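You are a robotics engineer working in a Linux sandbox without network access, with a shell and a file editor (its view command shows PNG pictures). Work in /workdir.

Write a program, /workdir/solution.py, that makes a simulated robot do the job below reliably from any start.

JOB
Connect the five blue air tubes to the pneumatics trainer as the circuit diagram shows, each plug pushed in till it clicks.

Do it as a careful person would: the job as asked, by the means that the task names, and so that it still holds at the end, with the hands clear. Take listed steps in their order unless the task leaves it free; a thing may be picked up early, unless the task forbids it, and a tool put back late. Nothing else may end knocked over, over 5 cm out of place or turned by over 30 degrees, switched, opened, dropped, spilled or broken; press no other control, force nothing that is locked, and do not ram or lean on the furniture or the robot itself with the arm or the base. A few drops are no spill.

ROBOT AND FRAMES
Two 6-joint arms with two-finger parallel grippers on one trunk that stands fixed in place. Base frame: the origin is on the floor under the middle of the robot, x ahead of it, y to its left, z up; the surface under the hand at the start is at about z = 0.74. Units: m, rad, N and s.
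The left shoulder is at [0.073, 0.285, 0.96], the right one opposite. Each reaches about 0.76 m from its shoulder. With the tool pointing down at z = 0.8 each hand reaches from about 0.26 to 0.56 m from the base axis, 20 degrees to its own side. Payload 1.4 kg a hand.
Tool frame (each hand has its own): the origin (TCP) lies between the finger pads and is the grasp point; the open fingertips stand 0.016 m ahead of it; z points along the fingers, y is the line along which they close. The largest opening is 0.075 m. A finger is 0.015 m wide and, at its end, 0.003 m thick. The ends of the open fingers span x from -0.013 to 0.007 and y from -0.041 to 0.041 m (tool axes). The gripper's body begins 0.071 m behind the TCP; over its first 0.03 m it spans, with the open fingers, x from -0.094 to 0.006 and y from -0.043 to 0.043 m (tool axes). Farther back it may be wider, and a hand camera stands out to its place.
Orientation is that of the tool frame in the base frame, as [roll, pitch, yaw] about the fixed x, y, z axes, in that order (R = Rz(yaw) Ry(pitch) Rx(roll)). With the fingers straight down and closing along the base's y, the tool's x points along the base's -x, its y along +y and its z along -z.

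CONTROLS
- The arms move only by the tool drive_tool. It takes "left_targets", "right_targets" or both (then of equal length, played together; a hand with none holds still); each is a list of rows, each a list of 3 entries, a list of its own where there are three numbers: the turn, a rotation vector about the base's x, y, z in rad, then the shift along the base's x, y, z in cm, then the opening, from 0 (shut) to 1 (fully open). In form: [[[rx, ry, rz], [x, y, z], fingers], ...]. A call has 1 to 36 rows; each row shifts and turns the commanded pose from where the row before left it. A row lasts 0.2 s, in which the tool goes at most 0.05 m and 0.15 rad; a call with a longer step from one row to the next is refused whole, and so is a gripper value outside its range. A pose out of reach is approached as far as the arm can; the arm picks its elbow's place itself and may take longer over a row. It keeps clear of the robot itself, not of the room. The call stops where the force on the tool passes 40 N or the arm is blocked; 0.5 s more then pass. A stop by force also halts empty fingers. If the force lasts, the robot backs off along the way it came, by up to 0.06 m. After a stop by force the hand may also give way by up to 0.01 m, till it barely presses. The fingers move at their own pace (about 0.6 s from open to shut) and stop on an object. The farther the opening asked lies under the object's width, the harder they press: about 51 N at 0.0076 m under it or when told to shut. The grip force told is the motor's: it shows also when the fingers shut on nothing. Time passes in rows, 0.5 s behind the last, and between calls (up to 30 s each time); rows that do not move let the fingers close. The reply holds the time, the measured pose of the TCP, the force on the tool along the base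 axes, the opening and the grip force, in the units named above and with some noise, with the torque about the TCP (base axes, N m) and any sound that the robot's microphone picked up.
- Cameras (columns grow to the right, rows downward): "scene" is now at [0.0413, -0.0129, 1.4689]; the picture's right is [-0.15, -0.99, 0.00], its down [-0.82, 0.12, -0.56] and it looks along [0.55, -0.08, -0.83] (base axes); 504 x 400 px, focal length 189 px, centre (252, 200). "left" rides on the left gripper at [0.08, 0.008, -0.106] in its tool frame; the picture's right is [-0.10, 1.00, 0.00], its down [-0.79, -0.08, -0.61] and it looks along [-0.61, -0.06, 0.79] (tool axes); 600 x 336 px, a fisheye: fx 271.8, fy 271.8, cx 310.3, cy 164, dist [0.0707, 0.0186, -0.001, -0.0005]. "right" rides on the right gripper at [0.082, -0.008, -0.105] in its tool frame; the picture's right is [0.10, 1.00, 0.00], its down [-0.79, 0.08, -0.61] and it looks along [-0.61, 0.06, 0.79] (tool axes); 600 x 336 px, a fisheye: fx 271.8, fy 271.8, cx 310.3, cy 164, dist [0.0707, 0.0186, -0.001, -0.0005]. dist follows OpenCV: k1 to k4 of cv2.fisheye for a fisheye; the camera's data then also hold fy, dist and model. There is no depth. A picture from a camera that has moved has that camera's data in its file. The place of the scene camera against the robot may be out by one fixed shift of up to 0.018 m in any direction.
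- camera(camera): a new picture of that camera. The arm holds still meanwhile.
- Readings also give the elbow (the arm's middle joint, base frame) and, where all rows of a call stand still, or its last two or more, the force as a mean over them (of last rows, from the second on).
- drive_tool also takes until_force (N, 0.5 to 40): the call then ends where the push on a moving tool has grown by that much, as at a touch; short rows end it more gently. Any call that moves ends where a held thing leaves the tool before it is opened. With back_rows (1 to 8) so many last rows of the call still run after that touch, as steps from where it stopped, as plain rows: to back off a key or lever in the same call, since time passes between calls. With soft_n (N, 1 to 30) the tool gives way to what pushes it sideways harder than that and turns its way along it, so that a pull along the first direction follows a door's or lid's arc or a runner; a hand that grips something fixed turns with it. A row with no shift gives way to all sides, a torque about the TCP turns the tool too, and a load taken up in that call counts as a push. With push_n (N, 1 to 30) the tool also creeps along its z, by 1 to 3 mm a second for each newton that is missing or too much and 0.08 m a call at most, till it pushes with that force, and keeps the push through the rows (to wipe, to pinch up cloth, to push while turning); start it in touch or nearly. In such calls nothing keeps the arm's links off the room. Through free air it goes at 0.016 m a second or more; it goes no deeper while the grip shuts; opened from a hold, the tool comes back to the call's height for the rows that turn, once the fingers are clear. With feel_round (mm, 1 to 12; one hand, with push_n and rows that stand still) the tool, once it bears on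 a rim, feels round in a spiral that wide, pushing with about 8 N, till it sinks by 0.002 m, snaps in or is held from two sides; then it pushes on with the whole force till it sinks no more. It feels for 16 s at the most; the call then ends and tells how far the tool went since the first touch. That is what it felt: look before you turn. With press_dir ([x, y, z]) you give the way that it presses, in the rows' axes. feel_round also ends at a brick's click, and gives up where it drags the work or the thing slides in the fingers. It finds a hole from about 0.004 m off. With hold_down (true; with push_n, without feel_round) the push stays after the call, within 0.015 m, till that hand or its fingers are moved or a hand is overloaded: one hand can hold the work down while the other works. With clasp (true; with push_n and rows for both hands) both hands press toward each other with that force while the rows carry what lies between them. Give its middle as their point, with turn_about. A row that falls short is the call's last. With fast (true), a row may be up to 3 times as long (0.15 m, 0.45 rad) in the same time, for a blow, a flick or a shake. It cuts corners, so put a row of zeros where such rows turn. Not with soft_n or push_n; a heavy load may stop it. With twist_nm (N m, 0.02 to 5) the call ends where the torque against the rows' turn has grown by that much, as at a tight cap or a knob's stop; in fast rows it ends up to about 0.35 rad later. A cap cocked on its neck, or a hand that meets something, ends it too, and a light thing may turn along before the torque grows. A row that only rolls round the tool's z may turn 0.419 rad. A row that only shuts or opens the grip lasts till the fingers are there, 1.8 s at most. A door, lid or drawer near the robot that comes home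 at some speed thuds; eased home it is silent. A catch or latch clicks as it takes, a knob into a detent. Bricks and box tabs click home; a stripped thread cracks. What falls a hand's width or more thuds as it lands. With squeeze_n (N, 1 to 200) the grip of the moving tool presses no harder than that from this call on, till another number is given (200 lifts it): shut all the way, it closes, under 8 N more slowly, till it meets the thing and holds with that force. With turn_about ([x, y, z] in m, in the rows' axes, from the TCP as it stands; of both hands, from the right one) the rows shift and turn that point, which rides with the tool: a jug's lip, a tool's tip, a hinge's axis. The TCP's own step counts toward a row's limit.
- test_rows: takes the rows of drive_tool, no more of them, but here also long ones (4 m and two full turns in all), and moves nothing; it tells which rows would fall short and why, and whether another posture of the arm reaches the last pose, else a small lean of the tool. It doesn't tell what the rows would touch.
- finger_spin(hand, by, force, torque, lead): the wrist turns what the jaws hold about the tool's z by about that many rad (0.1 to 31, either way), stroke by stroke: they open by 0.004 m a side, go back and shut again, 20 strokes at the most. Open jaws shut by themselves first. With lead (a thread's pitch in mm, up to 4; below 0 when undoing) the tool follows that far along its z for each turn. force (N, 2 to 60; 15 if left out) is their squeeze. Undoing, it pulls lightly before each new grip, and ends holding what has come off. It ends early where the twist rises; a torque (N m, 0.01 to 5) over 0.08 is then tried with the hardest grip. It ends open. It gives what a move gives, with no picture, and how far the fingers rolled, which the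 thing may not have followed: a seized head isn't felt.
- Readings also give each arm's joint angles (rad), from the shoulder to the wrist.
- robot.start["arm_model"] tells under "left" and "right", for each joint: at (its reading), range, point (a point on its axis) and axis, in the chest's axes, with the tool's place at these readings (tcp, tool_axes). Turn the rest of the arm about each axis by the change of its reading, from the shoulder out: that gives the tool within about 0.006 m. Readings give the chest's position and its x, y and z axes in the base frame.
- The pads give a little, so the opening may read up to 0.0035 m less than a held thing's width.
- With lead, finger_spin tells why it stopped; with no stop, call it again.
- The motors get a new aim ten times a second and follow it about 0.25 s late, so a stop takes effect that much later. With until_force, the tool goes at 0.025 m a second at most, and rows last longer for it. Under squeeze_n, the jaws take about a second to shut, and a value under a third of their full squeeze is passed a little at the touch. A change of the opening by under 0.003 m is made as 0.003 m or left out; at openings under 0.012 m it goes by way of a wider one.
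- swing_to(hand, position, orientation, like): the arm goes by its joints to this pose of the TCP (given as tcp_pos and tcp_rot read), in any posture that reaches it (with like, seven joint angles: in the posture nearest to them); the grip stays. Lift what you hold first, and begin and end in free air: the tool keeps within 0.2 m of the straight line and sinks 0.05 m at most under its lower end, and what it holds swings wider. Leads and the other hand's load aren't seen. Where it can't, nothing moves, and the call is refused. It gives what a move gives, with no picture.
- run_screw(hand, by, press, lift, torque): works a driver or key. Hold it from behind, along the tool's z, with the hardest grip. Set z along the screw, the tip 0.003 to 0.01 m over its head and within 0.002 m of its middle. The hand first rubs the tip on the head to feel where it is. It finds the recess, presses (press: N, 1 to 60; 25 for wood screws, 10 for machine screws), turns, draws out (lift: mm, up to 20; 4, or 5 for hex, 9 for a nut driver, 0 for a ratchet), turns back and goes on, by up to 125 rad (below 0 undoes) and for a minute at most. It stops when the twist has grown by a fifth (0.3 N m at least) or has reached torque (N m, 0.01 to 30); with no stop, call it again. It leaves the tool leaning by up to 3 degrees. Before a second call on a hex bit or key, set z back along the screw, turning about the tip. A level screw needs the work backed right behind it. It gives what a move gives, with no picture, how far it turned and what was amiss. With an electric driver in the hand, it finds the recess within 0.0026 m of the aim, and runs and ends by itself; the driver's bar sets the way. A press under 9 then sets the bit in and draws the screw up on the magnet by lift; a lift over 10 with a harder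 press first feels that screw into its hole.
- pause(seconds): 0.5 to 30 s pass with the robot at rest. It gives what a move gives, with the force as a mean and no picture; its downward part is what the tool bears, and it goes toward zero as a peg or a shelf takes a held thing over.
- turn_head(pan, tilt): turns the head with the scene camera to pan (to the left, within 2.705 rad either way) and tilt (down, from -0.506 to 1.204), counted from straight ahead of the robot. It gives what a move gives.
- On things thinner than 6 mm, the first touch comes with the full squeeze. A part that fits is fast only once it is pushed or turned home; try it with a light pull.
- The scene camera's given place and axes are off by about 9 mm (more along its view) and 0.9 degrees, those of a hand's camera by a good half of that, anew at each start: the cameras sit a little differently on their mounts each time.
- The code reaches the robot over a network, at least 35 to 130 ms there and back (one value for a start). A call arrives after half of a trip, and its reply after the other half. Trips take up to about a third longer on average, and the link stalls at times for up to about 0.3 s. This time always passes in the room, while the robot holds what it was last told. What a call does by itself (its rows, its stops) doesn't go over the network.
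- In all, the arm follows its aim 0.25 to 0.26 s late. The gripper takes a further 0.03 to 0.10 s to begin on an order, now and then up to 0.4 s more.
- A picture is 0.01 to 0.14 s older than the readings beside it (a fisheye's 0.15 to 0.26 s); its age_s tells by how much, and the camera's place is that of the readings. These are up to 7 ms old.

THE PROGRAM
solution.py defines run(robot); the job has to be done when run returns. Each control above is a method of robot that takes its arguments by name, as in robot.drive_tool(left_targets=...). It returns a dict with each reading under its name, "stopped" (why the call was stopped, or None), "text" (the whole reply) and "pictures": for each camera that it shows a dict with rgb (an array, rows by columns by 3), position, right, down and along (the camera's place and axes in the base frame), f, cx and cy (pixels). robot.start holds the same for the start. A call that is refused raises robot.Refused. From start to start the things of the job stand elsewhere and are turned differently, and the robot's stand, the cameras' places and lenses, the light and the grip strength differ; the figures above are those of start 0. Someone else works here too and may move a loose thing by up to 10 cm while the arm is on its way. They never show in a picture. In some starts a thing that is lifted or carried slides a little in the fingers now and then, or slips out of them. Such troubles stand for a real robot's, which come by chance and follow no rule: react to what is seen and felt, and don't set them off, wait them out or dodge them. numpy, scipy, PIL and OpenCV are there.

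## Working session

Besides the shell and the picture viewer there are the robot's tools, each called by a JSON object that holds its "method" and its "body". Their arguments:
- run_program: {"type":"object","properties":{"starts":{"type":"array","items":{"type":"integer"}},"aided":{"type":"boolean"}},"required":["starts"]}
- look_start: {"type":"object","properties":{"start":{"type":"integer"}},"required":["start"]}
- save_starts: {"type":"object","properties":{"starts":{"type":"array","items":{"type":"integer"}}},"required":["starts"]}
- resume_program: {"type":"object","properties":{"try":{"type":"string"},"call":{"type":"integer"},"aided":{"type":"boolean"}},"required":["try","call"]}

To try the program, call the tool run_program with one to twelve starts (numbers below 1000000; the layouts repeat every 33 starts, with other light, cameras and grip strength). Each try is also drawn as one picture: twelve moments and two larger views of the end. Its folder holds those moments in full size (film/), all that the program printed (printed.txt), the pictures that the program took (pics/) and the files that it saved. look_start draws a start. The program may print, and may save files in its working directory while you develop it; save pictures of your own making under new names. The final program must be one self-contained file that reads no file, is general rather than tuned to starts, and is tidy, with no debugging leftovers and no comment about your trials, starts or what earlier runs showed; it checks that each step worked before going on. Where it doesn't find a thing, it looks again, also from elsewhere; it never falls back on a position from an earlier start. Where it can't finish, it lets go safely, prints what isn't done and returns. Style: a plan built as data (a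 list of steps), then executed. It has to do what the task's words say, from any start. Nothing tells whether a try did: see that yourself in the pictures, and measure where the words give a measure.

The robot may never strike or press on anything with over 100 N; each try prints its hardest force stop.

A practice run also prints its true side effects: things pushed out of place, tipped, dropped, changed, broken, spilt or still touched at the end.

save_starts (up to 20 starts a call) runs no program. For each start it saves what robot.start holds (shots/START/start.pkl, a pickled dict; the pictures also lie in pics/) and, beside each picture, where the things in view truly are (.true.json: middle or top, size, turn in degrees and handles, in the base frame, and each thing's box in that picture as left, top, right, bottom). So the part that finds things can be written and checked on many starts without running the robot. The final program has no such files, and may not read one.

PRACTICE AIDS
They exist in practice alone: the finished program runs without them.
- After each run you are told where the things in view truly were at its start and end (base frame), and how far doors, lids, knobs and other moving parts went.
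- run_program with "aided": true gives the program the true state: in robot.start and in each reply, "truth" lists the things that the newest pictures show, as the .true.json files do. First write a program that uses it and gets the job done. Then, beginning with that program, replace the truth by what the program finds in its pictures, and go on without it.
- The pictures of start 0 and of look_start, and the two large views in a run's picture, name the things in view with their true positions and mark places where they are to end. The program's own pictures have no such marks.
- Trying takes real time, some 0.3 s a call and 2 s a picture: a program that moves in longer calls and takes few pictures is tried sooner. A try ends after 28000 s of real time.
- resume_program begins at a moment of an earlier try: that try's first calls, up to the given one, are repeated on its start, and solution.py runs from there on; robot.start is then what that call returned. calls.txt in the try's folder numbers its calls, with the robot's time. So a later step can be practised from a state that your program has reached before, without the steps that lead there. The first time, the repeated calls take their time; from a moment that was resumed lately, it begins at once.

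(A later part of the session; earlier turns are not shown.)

```bash
cd /workdir; cat src/1_calib.py
```

```text
# ---------------------------------------------------------------- calibration

def find_trainer(shot):
    """Rough place of the air port from the red, yellow and green modules, or None."""
    step = 0.005
    points = plane_grid(pose([0, 0, TABLE_HEIGHT + 0.065]), (0.25, 0.9), (-0.75, 0.75), step)
    red, green, blue = np.moveaxis(np.log(shot.sample(shot.rgb, points, 100.0) + 10), -1, 0)
    modules = [(red - green, -0.003, 0.05), (np.minimum(red, green) - blue, -0.267, 0.08),
               (green - np.maximum(red, blue), -0.381, 0.08)]
    score = 1.0
    for colour, y, width in modules:
        smooth = cv2.blur(colour, (int(width / step) | 1, 9))
        inside, *around = [np.roll(smooth, (-round((0.02 + dx) / step), -round((y + dy) / step)), (0, 1))
                           for dx, dy in ((0, 0), (0, width), (0, -width), (-0.08, 0))]
        score = score * np.cbrt(np.maximum(inside - np.max(around, 0), 0))
    if score.max() < 0.15:
        return None
    x, y, _ = points.reshape(-1, 3)[score.argmax()]
    return np.array([x, y, TABLE_HEIGHT + PORT_HEIGHT])


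def colours_around(rgb, places, radius):
    """The module colour that surrounds each place in a picture."""
    circle = radius * direction(np.arange(16) * np.pi / 8)[:, :2]
    red, green, blue = np.moveaxis(np.log(sample(rgb, places[:, None] + circle) + 10), -1, 0)
    shares = [np.median(excess, -1) for excess in
              (red - green - 0.55, np.minimum(red, green) - blue - 0.7, green - red - 0.2, 0 * red)]
    return np.array(["red", "yellow", "green", "grey"])[np.argmax(shares, 0)]


def find_ports(shot, trainer):
    """Pixels and module colours of blue discs with a dark bore near the trainer's front."""
    step = 0.0008
    front = trainer @ pose(turn=rotation(np.pi / 2 * Y_AXIS))
    points = plane_grid(front, (-0.09, 0.09), (PORT_Y[-1] - 0.09, 0.09), step)
    rgb = blurred(shot.sample(shot.rgb, points), 0.0009 / step)
    light, blue = np.log(rgb[..., 2] + 10), blueness(rgb)
    disc = ring_samples(light, 0.005 / step)
    outside = np.median(ring_samples(blue, 0.012 / step), 0)
    plausible = ((disc.min(0) - light > 0.12)
                 & (ring_samples(blue, 0.005 / step).min(0) - outside > 0.05))
    bores = peaks(blurred(light, 0.003 / step) - blurred(light, 0.001 / step), plausible, 9)[:20]
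    return (shot.pixels(sample(points.astype(np.float32), bores)),
            colours_around(rgb, bores, 0.016 / step))


def find_dots(shot, board):
    """Pixels and box colours of white dots near the diagram's board."""
    step = 0.0008
    points = plane_grid(board, (-0.09, 0.09), (-0.42, 0.42), step)
    rgb = shot.sample(shot.rgb, points)
    light = blurred(np.log(rgb.min(-1) + 30), 0.001 / step)
    rim = np.minimum(ring_samples(light, 0.0065 / step, 12), ring_samples(light, 0.008 / step, 12))
    plausible = ring_samples(light, 0.0022 / step).min(0) - rim.max(0) > 0.15
    white = np.maximum(light - cv2.dilate(light, np.ones((11, 11), np.uint8)) + 0.3, 0)
    dots = peaks(blurred(white, 0.003 / step), plausible, 9)[:25]
    return (shot.pixels(sample(points.astype(np.float32), dots)),
            colours_around(rgb, dots, 0.010 / step))


def find_fingertips(shot, backdrop, camera_in_tool):
    """Pixels of both open fingertips in a grey picture, or None."""
    tips = []
    for side in (-1, 1):
        tip = shot.pixels(FINGERTIP * [1, side, 1], camera_in_tool)
        outline = shot.pixels(FINGER_OUTLINE * [1, side, 1], camera_in_tool) - tip
        fine = np.zeros((21 * 8, 21 * 8), np.uint8)
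        cv2.fillPoly(fine, [np.round((outline + [10.5, 7.5]) * 8 - 0.5).astype(np.int32)], 255)
        wedge = cv2.resize(fine, (21, 21), interpolation=cv2.INTER_AREA).astype(np.float32)
        corner = np.round(tip).astype(int) - 60
        window = backdrop[corner[1]:corner[1] + 121, corner[0]:corner[0] + 121]
        match = cv2.matchTemplate(-window, wedge, cv2.TM_CCOEFF_NORMED)
        places = peaks(match, match > 0.88, 15)
        if not len(places):
            return None
        tips.append(corner + places[0] + [10, 7])
    return np.array(tips)


def associate(expected, covariance, found, odds):
    """The likeliest joint matching of landmarks to detections: its log odds and index pairs."""
    count = len(expected)
    each = np.arange(count)

    def gains(mean, spread, free):
        blocks = spread.reshape(count, 2, count, 2)[each, :, each, :] + 1e-6 * np.eye(2)
        gap = found[None] - mean.reshape(count, 1, 2)
        distance = np.einsum("nmi,nij,nmj->nm", gap, np.linalg.inv(blocks), gap)
        gain = odds - 0.5 * (distance + np.log(abs(np.linalg.det(blocks)))[:, None])
        return np.where(free & (distance < 14), gain, -np.inf)

    def grow(i, j):
        mean, spread, free = expected.ravel(), covariance, np.isfinite(odds)
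        total, pairs = first[i, j], []
        while True:
            pairs.append((i, j))
            free[i], free[:, j] = False, False
            rows = slice(2 * i, 2 * i + 2)
            weight = spread[:, rows] @ np.linalg.inv(spread[rows, rows])
            mean, spread = mean + weight @ (found[j] - mean[rows]), spread - weight @ spread[rows]
            gain = gains(mean, spread, free)
            i, j = np.unravel_index(gain.argmax(), gain.shape)
            if gain[i, j] < 0:
                return total, pairs
            total += gain[i, j]

    first = gains(expected.ravel(), covariance, np.isfinite(odds))
    seeds = np.argwhere(np.isfinite(first))
    seeds = seeds[np.argsort(-first[tuple(seeds.T)])[:50]]
    return max((grow(*seed) for seed in seeds), default=(0, []))


@dataclass
class Sighting:
    """Ports and diagram dots (landmarks 0 to 9 and 10 to 19) seen in one picture."""
    side: str
    shot: Shot
    posture: Posture
    landmarks: list = field(default_factory=list)
    pixels: np.ndarray = None
    linear: tuple = None


class Calibration:
    """Joint estimate of the trainer, the diagram, and each arm's and camera's errors.

    World values: the trainer's x, y, z, yaw and, against it, the diagram's.
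    Arm values: six joint offsets, the flex of four joints per N m, the lean
    of the arm's base, and the turn and shift of the camera on its mount.
    In its usual posture an arm's joint errors turn the tool without shifting it.
    """

    WORLD_SPREAD = [0.03, 0.03, 0.002, 0.012, 0.02, 0.1, 0.002, 0.06]
    ARM_MEAN = [0] * 6 + [0.0008, 0.00043, 0.005, 0] + [0] * 9
    ARM_SPREAD = ([0.009, 0.007, 0.008, 0.05, 0.025, 0.045] + [0.0004, 0.0004, 0.0015, 0.0015]
                  + [0.003, 0.004, 0.001] + [0.007] * 3 + [0.004, 0.004, 0.008])
    WORLD, ARMS = np.arange(8), {"left": np.arange(8, 27), "right": np.arange(27, 46)}
    JOINT_PLAY = np.array([0.002, 0.0005, 0.0005, 0.001, 0.0012, 0.001])
    PIXEL_NOISE = 0.35

    def __init__(self, air_port, usual):
        self.usual = usual
        self.prior = np.r_[air_port, 0, 0.157, -0.3, 0.112, 0, self.ARM_MEAN, self.ARM_MEAN]
        self.spread = np.r_[self.WORLD_SPREAD, self.ARM_SPREAD, self.ARM_SPREAD]
        self.values, self.covariance = self.prior.copy(), np.diag(self.spread ** 2)
        self.sightings, self.fingertips = [], {}

    @staticmethod
    def _frames(world):
        trainer = pose(world[:3], rotation(world[3] * Z_AXIS))
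        lean = rotation(world[7] * Z_AXIS) @ rotation((np.pi / 2 + DIAGRAM_LEAN) * Y_AXIS)
        return trainer, trainer @ pose(world[4:7], lean)

    def _bend(self, side, arm, posture, play=0.0):
        usual, flex = self.usual[side], np.r_[0, arm[6:10], 0]
        motion = shifted(turn_about(posture.points[0], arm[10:13]),
                         -usual.levers @ (arm[:6] + flex * usual.torques))
        for point, axis, error in zip(posture.points, posture.axes, arm[:6] + flex * posture.torques + play):
            motion = motion @ turn_about(point, axis * error)
        return motion

    @staticmethod
    def _mount(arm):
        return pose(arm[16:19], rotation(arm[13:16]))

    @property
    def trainer(self):
        return self._frames(self.values)[0]

    @property
    def table(self):
        """The trainer's frame, lowered to the table top."""
        return shifted(self.trainer, -PORT_HEIGHT * Z_AXIS)

    @property
    def board(self):
        """The diagram's frame: x runs down the board, y along its row of dots."""
        return self._frames(self.values)[1]

    def bend(self, side, posture, play=0.0):
        """The motion that carries a read pose into the true one."""
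        return self._bend(side, self.values[self.ARMS[side]], posture, play)

    def mount(self, side):
        return self._mount(self.values[self.ARMS[side]])

    def _expect(self, sighting):
        """Expected pixels of all landmarks, and their slopes against the values."""
        def project(values):
            trainer, board = self._frames(values)
            arm = values[len(self.WORLD):]
            camera = (self._bend(sighting.side, arm, sighting.posture) @ sighting.shot.read_frame
                      @ self._mount(arm))
            landmarks = np.vstack([apply(trainer, PORTS), apply(board, DOTS)])
            return sighting.shot.pixels(landmarks, camera).ravel()

        if sighting.linear is None or abs(sighting.linear[0] - self.values).max() > 0.002:
            used = np.r_[self.WORLD, self.ARMS[sighting.side]]
            pixels, local = jacobian(project, self.values[used])
            slope = np.zeros((len(pixels), len(self.values)))
            slope[:, used] = local
            sighting.linear = (self.values, pixels, slope)
        values, pixels, slope = sighting.linear
        return pixels + slope @ (self.values - values), slope

    def _noise(self, side, slope, pixel_noise):
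        play = self.JOINT_PLAY * slope[:, self.ARMS[side][:6]]
        return play @ play.T + pixel_noise ** 2 * np.eye(len(slope))

    def _term(self, sighting):
        """Residuals, slopes and noise of one sighting."""
        expected, slope = self._expect(sighting)
        rows = (2 * np.array(sighting.landmarks)[:, None] + [0, 1]).ravel()
        return (sighting.pixels.ravel() - expected[rows], slope[rows],
                self._noise(sighting.side, slope[rows], self.PIXEL_NOISE))

    def _fingertip_term(self, side):
        shot, camera_in_tool, tips = self.fingertips[side]

        def project(values):
            camera = camera_in_tool @ self._mount(values[self.ARMS[side]])
            return shot.pixels(FINGERTIP * [[1, -1, 1], [1, 1, 1]], camera).ravel()

        expected, slope = jacobian(project, self.values)
        return tips.ravel() - expected, slope, self.PIXEL_NOISE ** 2 * np.eye(4)

    def _solve(self):
        for _ in range(2):
            information = np.diag(self.spread ** -2.0)
            pull = information @ (self.prior - self.values)
            for residual, slope, noise in itertools.chain(
                    map(self._term, self.sightings), map(self._fingertip_term, self.fingertips)):
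                weighted = np.linalg.solve(noise, slope).T
                information, pull = information + weighted @ slope, pull + weighted @ residual
            self.covariance = np.linalg.inv(information)
            self.values = self.values + self.covariance @ pull

    def add_fingertips(self, side, shot, camera_in_tool, tips):
        self.fingertips[side] = (shot, camera_in_tool, tips)
        self._solve()

    def play(self, sighting):
        """How far each joint stood off the model when the picture was taken."""
        if not sighting.landmarks:
            return np.zeros(6)
        residual, slope, noise = self._term(sighting)
        joints = slope[:, self.ARMS[sighting.side][:6]]
        return self.JOINT_PLAY ** 2 * (joints.T @ np.linalg.solve(noise, residual))

    def place(self, sighting):
        """Give the sighting's picture its best known camera pose."""
        sighting.shot.frame = (self.bend(sighting.side, sighting.posture, self.play(sighting))
                               @ sighting.shot.read_frame @ self.mount(sighting.side))

    def _detect(self, shot, wanted):
        """Detected pixels, and the log odds that each shows each wanted landmark."""
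        found, colours = find_ports(shot, self.trainer)
        same_kind = (np.arange(len(wanted)) < len(PORTS))[:, None].repeat(len(found), 1)
        if wanted[len(PORTS):].any():
            dots, dot_colours = find_dots(shot, self.board)
            is_dot = (np.arange(len(wanted)) >= len(PORTS))[:, None].repeat(len(dots), 1)
            found, colours = np.vstack([found, dots]), np.r_[colours, dot_colours]
            same_kind = np.hstack([same_kind, is_dot])
        odds = np.where(np.array(2 * PORT_COLOURS)[:, None] == colours, 9.0, 3.0)
        return found, np.where(same_kind & wanted[:, None], odds, -np.inf)

    def learn(self, sighting, wanted):
        """Look for the wanted landmarks in a picture and improve the estimate by them."""
        values, covariance, earlier = self.values, self.covariance, self.sightings
        familiar = sum(other.side == sighting.side for other in earlier) >= 4
        for pixel_noise in (0.6,) if familiar else (1.5, 0.6):
            self.place(sighting)
            found, odds = self._detect(sighting.shot, wanted)
            expected, slope = self._expect(sighting)
            spread = slope @ covariance @ slope.T + self._noise(sighting.side, slope, pixel_noise)
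            gain, pairs = associate((expected + slope @ (values - self.values)).reshape(-1, 2),
                                    spread, found, odds)
            if gain < (5 if familiar else 25):
                self.values, self.covariance, self.sightings = values, covariance, earlier
                sighting.landmarks = []
                break
            sighting.landmarks = [i for i, _ in pairs]
            sighting.pixels = found[[j for _, j in pairs]]
            self.sightings = earlier + [sighting]
            self._solve()
        self.place(sighting)


# ---------------------------------------------------------------- the diagram

def pairings(items):
    """Every way to split the items into pairs."""
    if not items:
        yield []
    for k in range(1, len(items)):
        for rest in pairings(items[1:k] + items[k + 1:]):
            yield [(items[0], items[k])] + rest


def read_diagram(shots, board):
    """The pairs of ports that the blue arcs join, or None if they are not clear."""
    step, top, half_width = 0.001, -0.01, 0.22
    points = plane_grid(board, (top, 0.16), (-half_width, half_width), step)
    ink = np.zeros(points.shape[:2], np.float32)
    for shot in shots:
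        ridges = cv2.morphologyEx(blueness(shot.sample(shot.rgb, points)), cv2.MORPH_TOPHAT,
                                  np.ones((11, 11), np.uint8))
        ink = np.maximum(ink, np.clip((ridges - 0.04) / 0.06, 0, 1))
    angles = np.linspace(0, np.pi, 60)
    leads, depths = np.meshgrid([0.010, 0.015, 0.020], np.arange(0.015, 0.13, 0.001))
    down = leads[..., None] + depths[..., None] * np.sin(angles)
    cover = {}
    for a, b in itertools.combinations(range(len(DOTS)), 2):
        along = DOTS[a, 1] + (DOTS[b, 1] - DOTS[a, 1]) * (1 - np.cos(angles)) / 2 + 0 * down
        cover[a, b] = sample(ink, np.stack([along + half_width, down - top], -1) / step).mean(-1).max()
    best, second = sorted(pairings(list(range(len(DOTS)))),
                          key=lambda pairs: -sum(cover[pair] for pair in pairs))[:2]
    lead = sum(cover[pair] for pair in best) - sum(cover[pair] for pair in second)
    debug("diagram", best, [cover[p] for p in best], lead)
    return best if min(cover[pair] for pair in best) > 0.8 and lead > 0.25 else None
```

```bash
cd /workdir; cat src/2_plugs.py
```

```text
# ---------------------------------------------------------------- plugs and tubes

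DARK, BRASS, BLUE, SEEN = range(4)
LOOSE, HANGING, RIGID = range(3)
LENGTH_SPREAD = 0.004


def gripper_mask(shot, camera_in_tool, gap):
    """Which pixels the hand's own fingers and body leave free."""
    finger = np.array([[0.006, 0, 0.016], [-0.005, 0, 0.016], [-0.024, 0, -0.01], [-0.046, 0, -0.035],
                       [-0.046, 0, -0.07], [0.006, 0, -0.07], [0.006, 0.003, 0.016],
                       [0.006, 0.006, -0.01], [0.006, 0.025, -0.06], [0.006, 0.025, -0.07]])
    body = list(itertools.product([0.006], np.linspace(-0.062, 0.062, 9), [-0.054, -0.12]))
    hidden = np.zeros(shot.rgb.shape[:2], np.uint8)
    for part in ((finger + [0, gap / 2, 0]) * [1, -1, 1], finger + [0, gap / 2, 0], body):
        cv2.fillConvexPoly(hidden, cv2.convexHull(np.int32(shot.pixels(part, camera_in_tool))), 1)
    return cv2.dilate(hidden, np.ones((7, 7), np.uint8)) == 0


def colour_layers(shot, table, free):
    """How dark, brassy and blue each pixel is against the table, and whether it is seen."""
    probes = plane_grid(table, (-0.28, -0.02), (-0.7, 0.1), 0.01)
    usable = shot.sample(free.astype(np.float32), probes) > 0.99
    samples = shot.sample(shot.rgb, probes[usable]) if usable.sum() > 20 else shot.rgb[free]
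    ratio = shot.rgb / (np.median(samples, 0) + 1)
    warmth = (ratio[..., 0] - ratio[..., 2]) / (ratio.mean(-1) + 0.1)
    light = ratio.max(-1)
    around = cv2.morphologyEx(blurred(light, 1.5), cv2.MORPH_CLOSE, np.ones((41, 41), np.uint8))
    dark = (0.85 - light / np.clip(around, 0.55, 1.3)) / 0.5
    layers = np.dstack([dark, (warmth - 0.08) / 0.5, (-warmth - 0.08) / 0.75, free])
    return np.clip(layers, 0, 1).astype(np.float32)


def side_spots(places, radius, colour):
    return [(place, radius, side * np.pi / 2, side, 0, colour) for place in places for side in (-1, 1)]


def arc_spots(place, radius, forward, colour, angles=(-0.7, -0.25, 0.25, 0.7)):
    return [(place, radius, angle, 0, forward, colour) for angle in angles]


# Spots on a plug's colour edges: place along the axis, radius, angle from the side
# that faces the camera, the edge's outward direction (sideways, forward), colour inside.
LYING_EDGES = np.array(side_spots(np.linspace(-0.009, 0.009, 4), PLUG_RADIUS, DARK)
                       + arc_spots(BODY_END, PLUG_RADIUS, 1, DARK)
                       + arc_spots(COLLAR_END, PLUG_RADIUS, -1, DARK)
                       + side_spots((-0.015, -0.019), COLLAR_RADIUS, BRASS)
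                       + arc_spots(COLLAR_END, COLLAR_RADIUS, 1, BRASS)
                       + arc_spots(PLUG_REAR, TUBE_RADIUS, -1, BRASS, (-0.4, 0.4))
                       + side_spots((-0.026, -0.031, -0.036), TUBE_RADIUS, BLUE)
                       + arc_spots(PLUG_REAR, TUBE_RADIUS, 1, BLUE, (-0.4, 0.4)))
HELD_EDGES = np.array(arc_spots(BODY_END, PLUG_RADIUS, 1, DARK, (-0.6, -0.45, -0.3, 0.3, 0.45, 0.6))
                      + arc_spots(COLLAR_END, COLLAR_RADIUS, 1, BRASS, np.linspace(-0.6, 0.6, 6))
                      + side_spots((-0.025,), TUBE_RADIUS, BLUE)
                      + arc_spots(PLUG_REAR, TUBE_RADIUS, 1, BLUE, np.linspace(-0.7, 0.7, 6)))


def edge_contrasts(shot, edges, centres, axes, reach):
    """Contrast and visibility of each edge spot for plugs at the given places.

    The colour is sampled `reach` pixels to either side of the edge.
    """
    place, radius, angle, sideways, forward, colour = edges.T
    sight = centres - shot.frame[:3, 3]
    width = np.minimum(reach * np.linalg.norm(sight, axis=1) / shot.focal[0], 0.003)
    across = unit(np.cross(axes, sight))
    basis = np.stack([axes, np.cross(axes, across), across, unit(np.cross(sight, across))], axis=1)
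    spots = np.column_stack([place, radius * np.cos(angle), radius * np.sin(angle), 0 * place])
    normals = np.column_stack([0 * place, 0 * place, sideways, forward])
    spots, normals = centres[:, None] + spots @ basis, width[:, None, None] * (normals @ basis)
    inner, outer = shot.sample(shot.layers, np.array([spots - normals, spots + normals]))
    seen = inner[..., SEEN] * outer[..., SEEN]
    return (inner - outer)[:, np.arange(len(colour)), colour.astype(int)] * seen, seen


def plug_scores(shots, candidates, reach, edges=LYING_EDGES):
    """How well plugs (x, y, z, yaw, pitch) match in each of their three colours."""
    centres, axes = candidates[:, :3], direction(candidates[:, 3], candidates[:, 4])
    contrast, seen = np.sum([edge_contrasts(shot, edges, centres, axes, reach) for shot in shots], 0)
    groups = np.eye(3)[edges[:, 5].astype(int)]
    return contrast @ groups / np.maximum(seen @ groups, groups.sum(0))


def best_near(merit, start, spread, rounds=9, count=150):
    """Cross-entropy search; `merit` gets candidates and how far the search has come."""
    random = np.random.default_rng(0)
    mean, covariance = np.array(start, float), np.diag(np.square(spread))
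    for stage in np.linspace(0, 1, rounds):
        candidates = np.vstack([mean, random.multivariate_normal(mean, covariance, count)])
        elite = candidates[np.argsort(-merit(candidates, stage))[:count // 8]]
        covariance = 0.2 * covariance + 0.8 * (elite - mean).T @ (elite - mean) / len(elite)
        mean = elite.mean(0)
    return mean


@dataclass(eq=False)
class Plug:
    centre: np.ndarray
    yaw: float
    pitch: float
    score: float = 0.0

    @property
    def axis(self):
        return direction(self.yaw, self.pitch)

    @property
    def frame(self):
        """x along the plug, y level."""
        return pose(self.centre, rotation(self.yaw * Z_AXIS) @ rotation(-self.pitch * Y_AXIS))

    def at(self, places):
        return self.centre + np.multiply.outer(places, self.axis)


def fit_plug(shots, plug, table_z):
    """The plug's place refined by the pictures; lying flat on the table is a little preferred."""
    def merit(candidates, stage):
        lowest = candidates[:, 2] - 0.012 * abs(np.sin(candidates[:, 4])) - table_z - PLUG_RADIUS
        return (plug_scores(shots, candidates, 2.6 - 1.4 * stage) @ [0.5, 0.3, 0.2]
                - 3 * abs(lowest) - 0.05 * abs(candidates[:, 4]))

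    best = best_near(merit, np.r_[plug.centre, plug.yaw, plug.pitch], [0.003, 0.003, 0.003, 0.12, 0.12])
    return Plug(best[:3], wrapped(best[3]), best[4], plug_scores(shots, best[None], 1.8).min())


def fit_held_plug(shot, expected, weights):
    """The plug between the fingers: it can only have slid or tipped in their plane.

    Returns its frame and the scores of its three colours.
    """
    yaw, pitch = np.arctan2(expected[1, 0], expected[0, 0]), np.arcsin(expected[2, 0])

    def placed(moves):
        centres = expected[:3, 3] + moves[:, :2] @ expected[:3, [0, 2]].T
        return np.column_stack([centres, np.full(len(moves), yaw), pitch + moves[:, 2]])

    def merit(moves, stage):
        surprise = np.log1p(np.square(moves / [0.002, 0.002, 0.06]).sum(1))
        return plug_scores([shot], placed(moves), 5 - 3.5 * stage, HELD_EDGES) @ weights - 0.03 * surprise

    move = best_near(merit, np.zeros(3), [0.004, 0.004, 0.15], count=400)
    return (expected @ pose([move[0], 0, move[1]], rotation(-move[2] * Y_AXIS)),
            plug_scores([shot], placed(move[None]), 2.5, HELD_EDGES)[0])


def find_plugs(shots, table, known=()):
    """All plugs on or a little over the table, found by their brass collars."""
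    table_z, guesses = table[2, 3], []
    heights, yaws = (grid.ravel() for grid in np.meshgrid(
        table_z + np.array([0.006, 0.011, 0.017, 0.024, 0.032, 0.042]), np.radians(np.arange(0, 360, 12))))
    for shot in shots:
        origin = shot.frame[:3, 3]
        brass, blue = (blurred(shot.layers[..., colour] * shot.layers[..., SEEN], 2) for colour in (BRASS, BLUE))
        near_blue = cv2.dilate(blue, np.ones((25, 25), np.uint8)) > 0.25
        for ray in shot.rays(peaks(brass - blurred(brass, 6), (brass > 0.2) & near_blue, 9)[:40]):
            collars = origin + np.outer((heights + 0.003 - origin[2]) / min(ray[2], -0.05), ray)
            if -0.42 < apply(inverse(table), collars[0])[0] < 0.08:
                candidates = np.column_stack([collars + 0.017 * direction(yaws) - 0.003 * Z_AXIS, yaws, 0 * yaws])
                scores = plug_scores(shots, candidates, 3.0)
                scores = scores.min(1) + scores.mean(1) - 3 * (heights - heights.min())
                best = candidates[scores.argmax()]
                guesses.append((Plug(best[:3], best[3], 0.0, scores.max()), origin, ray))
    plugs = list(known)
    for guess, origin, ray in sorted(guesses, key=lambda guess: -guess[0].score):
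        collars = np.reshape([plug.at(COLLAR) for plug in plugs], (-1, 3))
        if guess.score > 0.25 and (np.linalg.norm(np.cross(collars - origin, ray), axis=1) > 0.008).all():
            plug = fit_plug(shots, guess, table_z)
            if plug.score > 0.3 and (np.linalg.norm(collars - plug.at(COLLAR), axis=1) > 0.008).all():
                plugs.append(plug)
    return plugs[len(known):]


class TubeMap:
    """For each cell of the space over the table, how surely a tube passes through it."""

    CELL = np.array([0.002, 0.002, 0.003])

    def __init__(self, shots, table):
        self.corner = table[:3, 3] + [-0.40, -0.85, TUBE_RADIUS]
        self.shape = np.array([225, 550, 21])
        self.layers = [(shot, np.dstack([blurred(shot.layers[..., BLUE], 1.0), shot.layers[..., SEEN]]))
                       for shot in shots]
        self.cells = np.full(self.shape, np.nan, np.float32)

    def at(self, points):
        """Values from 0 to 1; a place that no picture shows is given 0.5."""
        index = np.round((points - self.corner) / self.CELL).astype(int)
        inside = ((index >= 0) & (index < self.shape)).all(-1)
        flat = np.ravel_multi_index(np.moveaxis(index, -1, 0), self.shape, mode="clip")
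        new = np.unique(flat[np.isnan(self.cells.flat[flat])])
        if len(new):
            self.cells.flat[new] = self.measure(
                self.corner + np.column_stack(np.unravel_index(new, self.shape)) * self.CELL)
        return self.cells.flat[flat] * inside

    def measure(self, points):
        blue, seen = np.moveaxis([shot.sample(layers, points) for shot, layers in self.layers], -1, 0)
        return np.exp(((seen * np.log(blue + 0.1)).sum(0) + 0.3 * np.log(0.5)) / (seen.sum(0) + 0.3)) / 1.1


def follow_tube(tube_map, start, ends, beam=1200):
    """Cheapest smooth blue curves of a tube's length from one plug: {other plug: (cost, points)}."""
    step = 0.006
    turns, rises = (grid.ravel() for grid in np.meshgrid([0, -0.08, 0.08, -0.18, 0.18, -0.34, 0.34], [0, -0.12, 0.12]))
    places, costs = start.at([PLUG_REAR]), np.zeros(1)
    yaws, pitches, bends = np.array([start.yaw + np.pi]), np.array([-start.pitch]), np.zeros(1)
    floor, history, found = tube_map.corner[2], [], {}

    def path(index):
        points = []
        for earlier, links in history[::-1]:
            points.append(earlier[index])
            index = links[index]
        return np.array([start.at(PLUG_REAR)] + points[::-1])

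    for count in range(1, int((TUBE_LENGTH + 0.02) / step)):
        parents = np.repeat(np.arange(len(costs)), len(turns))
        turn, rise = np.tile(turns, len(costs)), np.tile(rises, len(costs))
        yaws, pitches = yaws[parents] + turn, pitches[parents] + rise
        places = places[parents] + step * direction(yaws, pitches)
        costs = (costs[parents] + 3 * turn ** 2 + 6 * (turn - bends[parents]) ** 2 + 5 * rise ** 2
                 + 2 * abs(places[:, 2] - floor) - np.log(tube_map.at(places) + 0.05))
        bends = 0.6 * bends[parents] + 0.4 * turn
        order = np.argsort(costs)[:6 * beam]
        order = order[costs[order] < costs[order[0]] + 25]
        cells = np.column_stack([places[order] / [0.0025, 0.0025, 0.004], yaws[order] / 0.12, pitches[order] / 0.2])
        keys = np.round(cells).astype(np.int64) @ 1000 ** np.arange(5)
        keep = order[np.sort(np.unique(keys, return_index=True)[1])[:beam]]
        places, costs, yaws, pitches, bends = (values[keep] for values in (places, costs, yaws, pitches, bends))
        history.append((places, parents[keep]))
        if count == 15:
            found[None] = (np.inf, path(0))
        for end in ends if count * step > TUBE_LENGTH - 0.03 else ():
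            gap = end.at(PLUG_REAR) - places
            ahead = gap @ end.axis
            total = (costs + 0.3 * (TUBE_LENGTH / step - count) + ((gap ** 2).sum(1) - ahead ** 2) / 0.003 ** 2
                     + wrapped(yaws - end.yaw) ** 2 / 0.25 ** 2 + 100 * (abs(ahead) > step)
                     + ((count * step + ahead - TUBE_LENGTH) / LENGTH_SPREAD) ** 2)
            best = total.argmin()
            if total[best] < min(costs[best] + 50, found.get(end, (np.inf,))[0]):
                found[end] = (total[best], path(best))
    return found


def cheapest_matching(plugs, costs):
    """Total cost and pairs of the best matching; a plug may stay single at a price."""
    if not plugs:
        return 0.0, []
    first, *rest = plugs
    total, pairs = cheapest_matching(rest, costs)
    choices = [(total + 25, pairs)]
    for other in rest:
        if (first, other) in costs:
            total, pairs = cheapest_matching([plug for plug in rest if plug is not other], costs)
            choices.append((total + costs[first, other], pairs + [(first, other)]))
    return min(choices, key=lambda choice: choice[0])


class Scene:
    """The plugs and tubes that a few pictures show, and which plugs belong together."""

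    def __init__(self, shots, calibration, seated, joined):
        self.shots, self.table = shots, calibration.table
        yaw = calibration.values[3]
        self.seated = {port: Plug(apply(calibration.trainer, PORTS[port] + SEATED * X_AXIS), yaw, 0.0)
                       for port in seated}
        self.loose = find_plugs(shots, self.table, list(self.seated.values()))
        self.plugs = self.loose + list(self.seated.values())
        self.partner = {self.seated[a]: self.seated[b] for pair in joined for a, b in (pair, pair[::-1])}
        self.open_ends = [plug for plug in self.plugs if plug not in self.partner]
        tube_map = TubeMap(shots, self.table)
        self.traces = {}
        for plug in self.plugs:
            ends = [self.partner[plug]] if plug in self.partner else self.open_ends
            self.traces[plug] = follow_tube(tube_map, plug, [end for end in ends if end is not plug])
        self.costs = {}
        for one, other in itertools.permutations(self.open_ends, 2):
            found = [self.traces[a][b][0] for a, b in ((one, other), (other, one)) if b in self.traces[a]]
            apart = np.linalg.norm(one.centre - other.centre)
            if found:
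                self.costs[one, other] = np.mean(found) + 4 * (2 - len(found))
            elif apart < 0.15 and one in self.loose and other in self.loose:
                self.costs[one, other] = 40 + 50 * abs(apart - TUBE_SPAN) + 3 * abs(wrapped(one.yaw - other.yaw))
        self.total, pairs = cheapest_matching(self.open_ends, self.costs)
        self.partner.update(pairs + [pair[::-1] for pair in pairs])

    def certainty(self, plug):
        """How much dearer the best matching is in which this plug has another partner or none."""
        link = {plug, self.partner.get(plug)}
        others = {pair: cost for pair, cost in self.costs.items() if set(pair) != link}
        return cheapest_matching(self.open_ends, others)[0] - self.total

    def curve(self, plug):
        """The tube from a plug on, to its end if that was found."""
        traces = self.traces[plug]
        return traces.get(self.partner.get(plug), traces[None])[1]

    def is_left_end(self, plug):
        """Whether the tube's bow runs to the right, seen from behind the plug."""
        if self.partner.get(plug) in self.traces[plug]:
            steps = np.diff(self.curve(plug), axis=0)
            return wrapped(np.diff(np.arctan2(steps[:, 1], steps[:, 0]))).sum() > 0
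        other = self.partner[plug].centre if plug in self.partner else self.curve(plug)[-1]
        return apply(inverse(plug.frame), other)[1] < 0

    def handles(self, plug):
        """Places by which a plug can be dragged, as made-up plugs: itself and its half of the tube."""
        curve, handles = self.curve(plug), [plug]
        for k in range(4, min(len(curve) - 2, 29), 3):
            x, y, _ = curve[k - 2] - curve[k + 2]
            centre = np.maximum(curve[k], [-np.inf, -np.inf, self.table[2, 3] + PLUG_RADIUS - 0.001])
            handles += [Plug(centre, np.arctan2(way * y, way * x), 0.0) for way in (1, -1)]
        return handles

    def obstacles(self, plug, whole_tube=False):
        """Balls (x, y, z, radius, kind) of everything but a plug and its half, or all, of the tube."""
        balls = [np.zeros((0, 5))]
        for other in self.plugs:
            is_partner = other is self.partner.get(plug)
            if other is plug or (is_partner and whole_tube):
                continue
            is_loose = other in self.loose
            hangs = not is_loose and self.partner.get(other) not in self.loose
            balls.append([[*centre, PLUG_RADIUS, LOOSE if is_loose else RIGID]
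                          for centre in other.at(np.linspace(-0.017, 0.013, 7))])
            balls.append([[*centre, TUBE_RADIUS, HANGING if hangs else LOOSE]
                          for centre in self.curve(other)[:26 if is_partner else 36]])
        return np.vstack(balls)
```

```bash
cd /workdir; cat src/3_arm.py src/4_grasp.py
```

```text
# ---------------------------------------------------------------- the arms

class Arm:
    """One arm: keeps track of its commanded pose and moves it in true coordinates."""

    STIFFNESS = np.array([80, 80, 80, 11, 10, 10])
    MAX_ROWS = 36

    def __init__(self, robot, side):
        self.robot, self.side = robot, side
        self.sign = 1 if side == "left" else -1
        chest = pose(robot.start["chest position"], orthonormal(robot.start["chest axes"]).T)
        self.chain = Chain(robot.start["arm_model"][side], chest)
        self.calibration = None
        self.play = np.zeros(6)
        self.aim_off = np.zeros(3)
        self.opening = 1.0
        self.adrift = False
        self.clicks = 0
        self._note(robot.start)
        self.command = self.read
        self.camera_in_tool = inverse(self.read) @ Shot(robot.start["pictures"][side]).read_frame

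    def _note(self, reply):
        roll, pitch, yaw = reply[f"{self.side}_tcp_rot"]
        turn = rotation(yaw * Z_AXIS) @ rotation(pitch * Y_AXIS) @ rotation(roll * X_AXIS)
        self.read = pose(reply[f"{self.side}_tcp_pos"], turn)
        self.angles = np.array(reply[f"{self.side}_joint angles"])[self.chain.live]
        self.gap = reply[f"{self.side}_opening"]
        self.clicks += "snap" in reply.get("text", "")

    def _bend(self, angles):
        if self.calibration is None:
            return np.eye(4)
        return self.calibration.bend(self.side, self.chain.posture(angles), self.play)

    @property
    def true(self):
        return self._bend(self.angles) @ self.read

    @property
    def holds_plug(self):
        return self.opening == 0 and 0.008 < self.gap < 0.0125

    def to_read(self, target):
        """The reading at which the tool truly has the given pose."""
        read = target
        for _ in range(3):
            read = inverse(self._bend(self.chain.solve(read)[0])) @ target
        return read

    def room(self, target):
        """Least distance of a joint from its limits at a true pose; below 0 out of reach."""
        angles, error = self.chain.solve(inverse(self._bend(self.chain.solve(target)[0])) @ target)
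        low, high = self.chain.limits.T
        margins = np.minimum(angles - low - [0, 0, 0.25, 0, 0, 0], high - angles)
        return margins.min() if error < 5e-4 else -1 - error

    def glide(self, *commands, stride=0.045, rest=0):
        """Straight moves through commanded poses, then rows at rest; tells whether all ran."""
        poses = [self.command]
        for command in commands:
            start, step = poses[-1], difference(poses[-1], command)
            count = int(max(np.linalg.norm(step[:3]) / stride, np.linalg.norm(step[3:]) / 0.145)) + 1
            poses += [advanced(start, step * (k + 1) / count) for k in range(count)]
        poses += poses[-1:] * rest
        steps = [difference(start, end) for start, end in zip(poses, poses[1:])]
        rows = [[step[3:].tolist(), (100 * step[:3]).tolist(), self.opening] for step in steps]
        self.command = poses[-1]
        for first in range(0, len(rows), self.MAX_ROWS):
            reply = self.robot.drive_tool(**{f"{self.side}_targets": rows[first:first + self.MAX_ROWS]})
            self._note(reply)
            if reply["stopped"]:
                debug("stopped", self.side, reply["stopped"])
                self.command, self.adrift = self.read, True
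                return False
        return True

    def travel(self, *targets, stride=0.035):
        """Move through true poses in free air; after a stop the commanded pose is found anew."""
        reads = [self.to_read(target) for target in targets]
        for _ in range(4):
            if self.glide(*reads, stride=stride, rest=1):
                error = np.linalg.norm(difference(self.read, reads[-1]) * np.repeat([1, 0.25], 3))
                if error < (0.006 if self.adrift else 0.018):
                    self.adrift = False
                    return
                debug("resync", self.adrift, difference(self.read, reads[-1]) * 1e3)
                self.command, self.adrift = self.read, False
            reads = reads[-1:]
        raise Trouble(f"the {self.side} hand does not get where it should")

    def carry(self, *targets):
        """Move what the hand holds in short stages, and no farther once it is lost or caught."""
        for target in targets:
            start, step = self.command, difference(self.command, self.to_read(target))
            count = int(max(np.linalg.norm(step[:3]) / 0.032, np.linalg.norm(step[3:]) / 0.28)) + 1
            for stage in range(1, count + 1):
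                if not self.glide(advanced(start, step * stage / count), stride=0.017) or self.gap < 0.002:
                    raise Trouble("the fingers have lost their hold")
                debug("  lag", (self.command - self.read)[:3, 3] * 1e3)
                if np.linalg.norm((self.command - self.read)[:3, 3]) > 0.02:
                    raise Trouble("the tube is caught")

    def approach(self, target, way, tolerance, tries=4):
        """Come to a true pose along the vector `way`, again if the tool ends off that line.

        The joints stick, so each try is aimed off by a part of the errors so far.
        """
        read, along = self.to_read(target), unit(way)
        for _ in range(tries):
            aim = shifted(read, self.aim_off)
            self.glide(shifted(aim, -way), stride=0.01)
            self.glide(aim, stride=0.004, rest=1)
            error = (read - self.read)[:3, 3]
            debug("  approach", error * 1e3)
            self.aim_off = np.clip(self.aim_off + 0.5 * error, -0.004, 0.004)
            if np.linalg.norm(np.cross(error, along)) < tolerance:
                return

    def press(self, read, point, along, forces):
        """Press with a point of the tool by aiming the soft joints past a read pose.

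        The force runs through the given values, as fast as the rows allow; tells whether all ran.
        """
        angles = self.chain.solve(read)[0]
        give = along @ self.chain.jacobian(angles, apply(read, point))[:3] / self.STIFFNESS
        base = inverse(self.chain.forward(angles)[0]) @ read

        def aim(force):
            return shifted(self.chain.forward(angles + force * give)[0] @ base, self.aim_off)

        step = difference(aim(0), aim(1))
        per_row = min(0.046 / np.linalg.norm(step[:3]), 0.14 / np.linalg.norm(step[3:]))
        ramps = [np.linspace(start, end, int(abs(end - start) / per_row) + 2)[1:]
                 for start, end in zip(forces, forces[1:])]
        return self.glide(*map(aim, np.concatenate([forces[:1], *ramps])), stride=0.049)

    def grip(self, width):
        self.opening = float(width / FULL_OPENING)
        self.glide(rest=2)

    def look(self, wanted, holding=False):
        """A picture of the hand camera, placed by the landmarks that it shows."""
        shot = Shot(self.robot.camera(camera=self.side)["pictures"][self.side])
        sighting = Sighting(self.side, shot, self.chain.posture(self.angles))
        self.calibration.learn(sighting, wanted)
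        self.play = self.calibration.play(sighting)
        free = gripper_mask(shot, self.camera_in_tool @ self.calibration.mount(self.side), self.gap)
        shot.layers = colour_layers(shot, self.calibration.table, free)
        if holding:
            shot.layers[..., SEEN] = 1
        return sighting

    def rise(self):
        """Straight up until the hand is clear of the trainer."""
        if self.true[2, 3] < TABLE_HEIGHT + 0.1:
            self.glide(shifted(self.read, (TABLE_HEIGHT + 0.12 - self.true[2, 3]) * Z_AXIS), stride=0.03)

    def park(self):
        self.rise()
        self.travel(hand_pose([0.27, 0.42 * self.sign, 1.0], 0.0))


# ---------------------------------------------------------------- grasps

@dataclass
class Grasp:
    """A way to take a plug: the hand's tilt against it, the place along it, the opening.

    The plug then goes into `port`, or the hand drags it to the pose `goal`.
    """
    arm: Arm
    plug: Plug
    tilt: float = 0.45
    place: float = -0.01
    gap: float = 0.03
    cost: float = 0.0
    port: int = None
    goal: np.ndarray = None

    @property
    def hand(self):
        """The tool's pose, with the fingertips level with the plug's underside."""
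        lowest = 0.016 * np.cos(self.tilt) + 0.0055 * np.sin(self.tilt)
        return self.plug.frame @ hand_pose([self.place, 0, lowest - PLUG_RADIUS], self.tilt)

    def hindrance(self, obstacles, table):
        """How deep the fingers, on their way down, would come into other things."""
        hand = self.hand
        x, y, z = apply(inverse(hand), obstacles[:, :3]).T
        radius, kind = obstacles[:, 3:].T
        front = np.interp(z, [-0.035, -0.01, 0.0085, 0.016], [-0.046, -0.024, -0.0125, -0.005])
        thickness = np.interp(z, [-0.062, -0.03, -0.008, 0.016], [0.025, 0.012, 0.004, 0.003])
        beside = np.max([front - x, x - 0.0055, z - 0.016], 0) - radius
        outside = abs(y) - self.gap / 2 - radius
        struck = np.maximum(beside, outside - np.where(kind == RIGID, thickness, 0.003))
        brushed = np.maximum(beside, outside - thickness)
        corners = [[x, side * (self.gap / 2 + 0.004), z] for side in (-1, 1)
                   for x, z in ((0.0055, 0.016), (-0.0125, 0.0085), (-0.024, -0.01))]
        to_trainer = -apply(inverse(table) @ hand, corners)[:, 0].max()
        overhang = apply(inverse(table) @ hand, HAND_OUTLINE)[:, 1].max() - SIDE_ROOM
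        return (max(0.003 - min(struck.min(initial=1), to_trainer), 0)
                + 0.15 * max(0.003 - brushed.min(initial=1), 0) + 0.2 * max(overhang, 0))


def best_grasp(arm, plug, obstacles, table, tilts, places=(-0.010, -0.006, -0.014)):
    """The least hindered grasp; `tilts` gives the extra cost of each tilt that may be used."""
    grasps = []
    for tilt, extra in tilts.items():
        room = arm.room(Grasp(arm, plug, tilt).hand)
        if room > 0.02:
            for place, gap in itertools.product(places, (0.03, 0.024, 0.019)):
                grasp = Grasp(arm, plug, tilt, place, gap)
                depth = grasp.hindrance(obstacles, table)
                grasp.cost = (400 * depth + 1000 * max(depth - 0.005, 0) + extra + 2 * max(0.15 - room, 0)
                              + 40 * abs(place - places[0]) + 20 * (0.03 - gap))
                grasps.append(grasp)
    return min(grasps, key=lambda grasp: grasp.cost, default=None)


def crowding(plug, obstacles, table):
    """How badly a plug would lie that is expected somewhere near the given place."""
    return 150 * Grasp(None, plug, gap=0.045).hindrance(obstacles, table)


def drag_cost(start, end, obstacles):
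    """The cost of moving shut fingers over the table: the way, and how far they push hanging tubes."""
    fixed = obstacles[obstacles[:, 4] != LOOSE]
    way = np.linspace(start[:2, 3], end[:2, 3], 20)
    gaps = np.linalg.norm(way[:, None] - fixed[:, :2], axis=-1) - fixed[:, 3] - 0.01
    touching = np.maximum.accumulate((gaps < 0).any(1))
    length = np.linalg.norm(way[-1] - way[0])
    pushed = length * touching.mean()
    return (3 * length + 30 * pushed + 200 * max(pushed - 0.035, 0)
            + 20 * (gaps[:, fixed[:, 4] == RIGID] < 0.005).any())


class TipSearch:
    """Where the held plug's tip truly is against where it is thought to be, as weighted guesses.

    The camera leaves most doubt along its line of sight; each touch at the port narrows it.
    """

    MOUTH_RADIUS, FACE_RADIUS = 0.0025, 0.008
    MOUTH_DEPTH, FACE_DEPTH, WALL_DEPTH = 0.0039, 0.002, 0.013

    def __init__(self, sight, count=6000):
        random = np.random.default_rng(0)

        def scatter(usual, rare):
            spread = np.where(random.random((count, 1)) < 0.8, usual, rare)
            return spread * random.normal(size=spread.shape)

        self.errors = scatter([0.0012], [0.005]) * sight + scatter([0.0009] * 3, [0.0025] * 3)
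        self.weights = np.full(count, 1 / count)

    def _radii(self, tip):
        return np.linalg.norm((tip + self.errors)[:, 1:], axis=1)

    def _weigh(self, likelihood):
        self.weights = self.weights * likelihood / (self.weights @ likelihood)

    def chance(self, tip):
        """That the tip, thought to be at this place, is in the port's mouth."""
        return self.weights @ (self._radii(tip) < self.MOUTH_RADIUS)

    def best_aim(self):
        aims = -self.errors[np.random.default_rng(0).choice(len(self.weights), 150, p=self.weights)]
        near = self.weights * (self._radii(max(aims, key=self.chance)) < self.MOUTH_RADIUS)
        return -near @ self.errors / near.sum()

    def touched(self, tip):
        radii = self._radii(tip)
        depths = np.select([radii < self.MOUTH_RADIUS, radii < self.FACE_RADIUS],
                           [self.MOUTH_DEPTH, self.FACE_DEPTH], self.WALL_DEPTH)
        self._weigh(np.exp(-0.5 * ((tip[0] + self.errors[:, 0] - depths) / 0.0007) ** 2) + 0.003)

    def missed(self, tip):
        self._weigh(np.where(self._radii(tip) < self.MOUTH_RADIUS, 0.08, 1))
```

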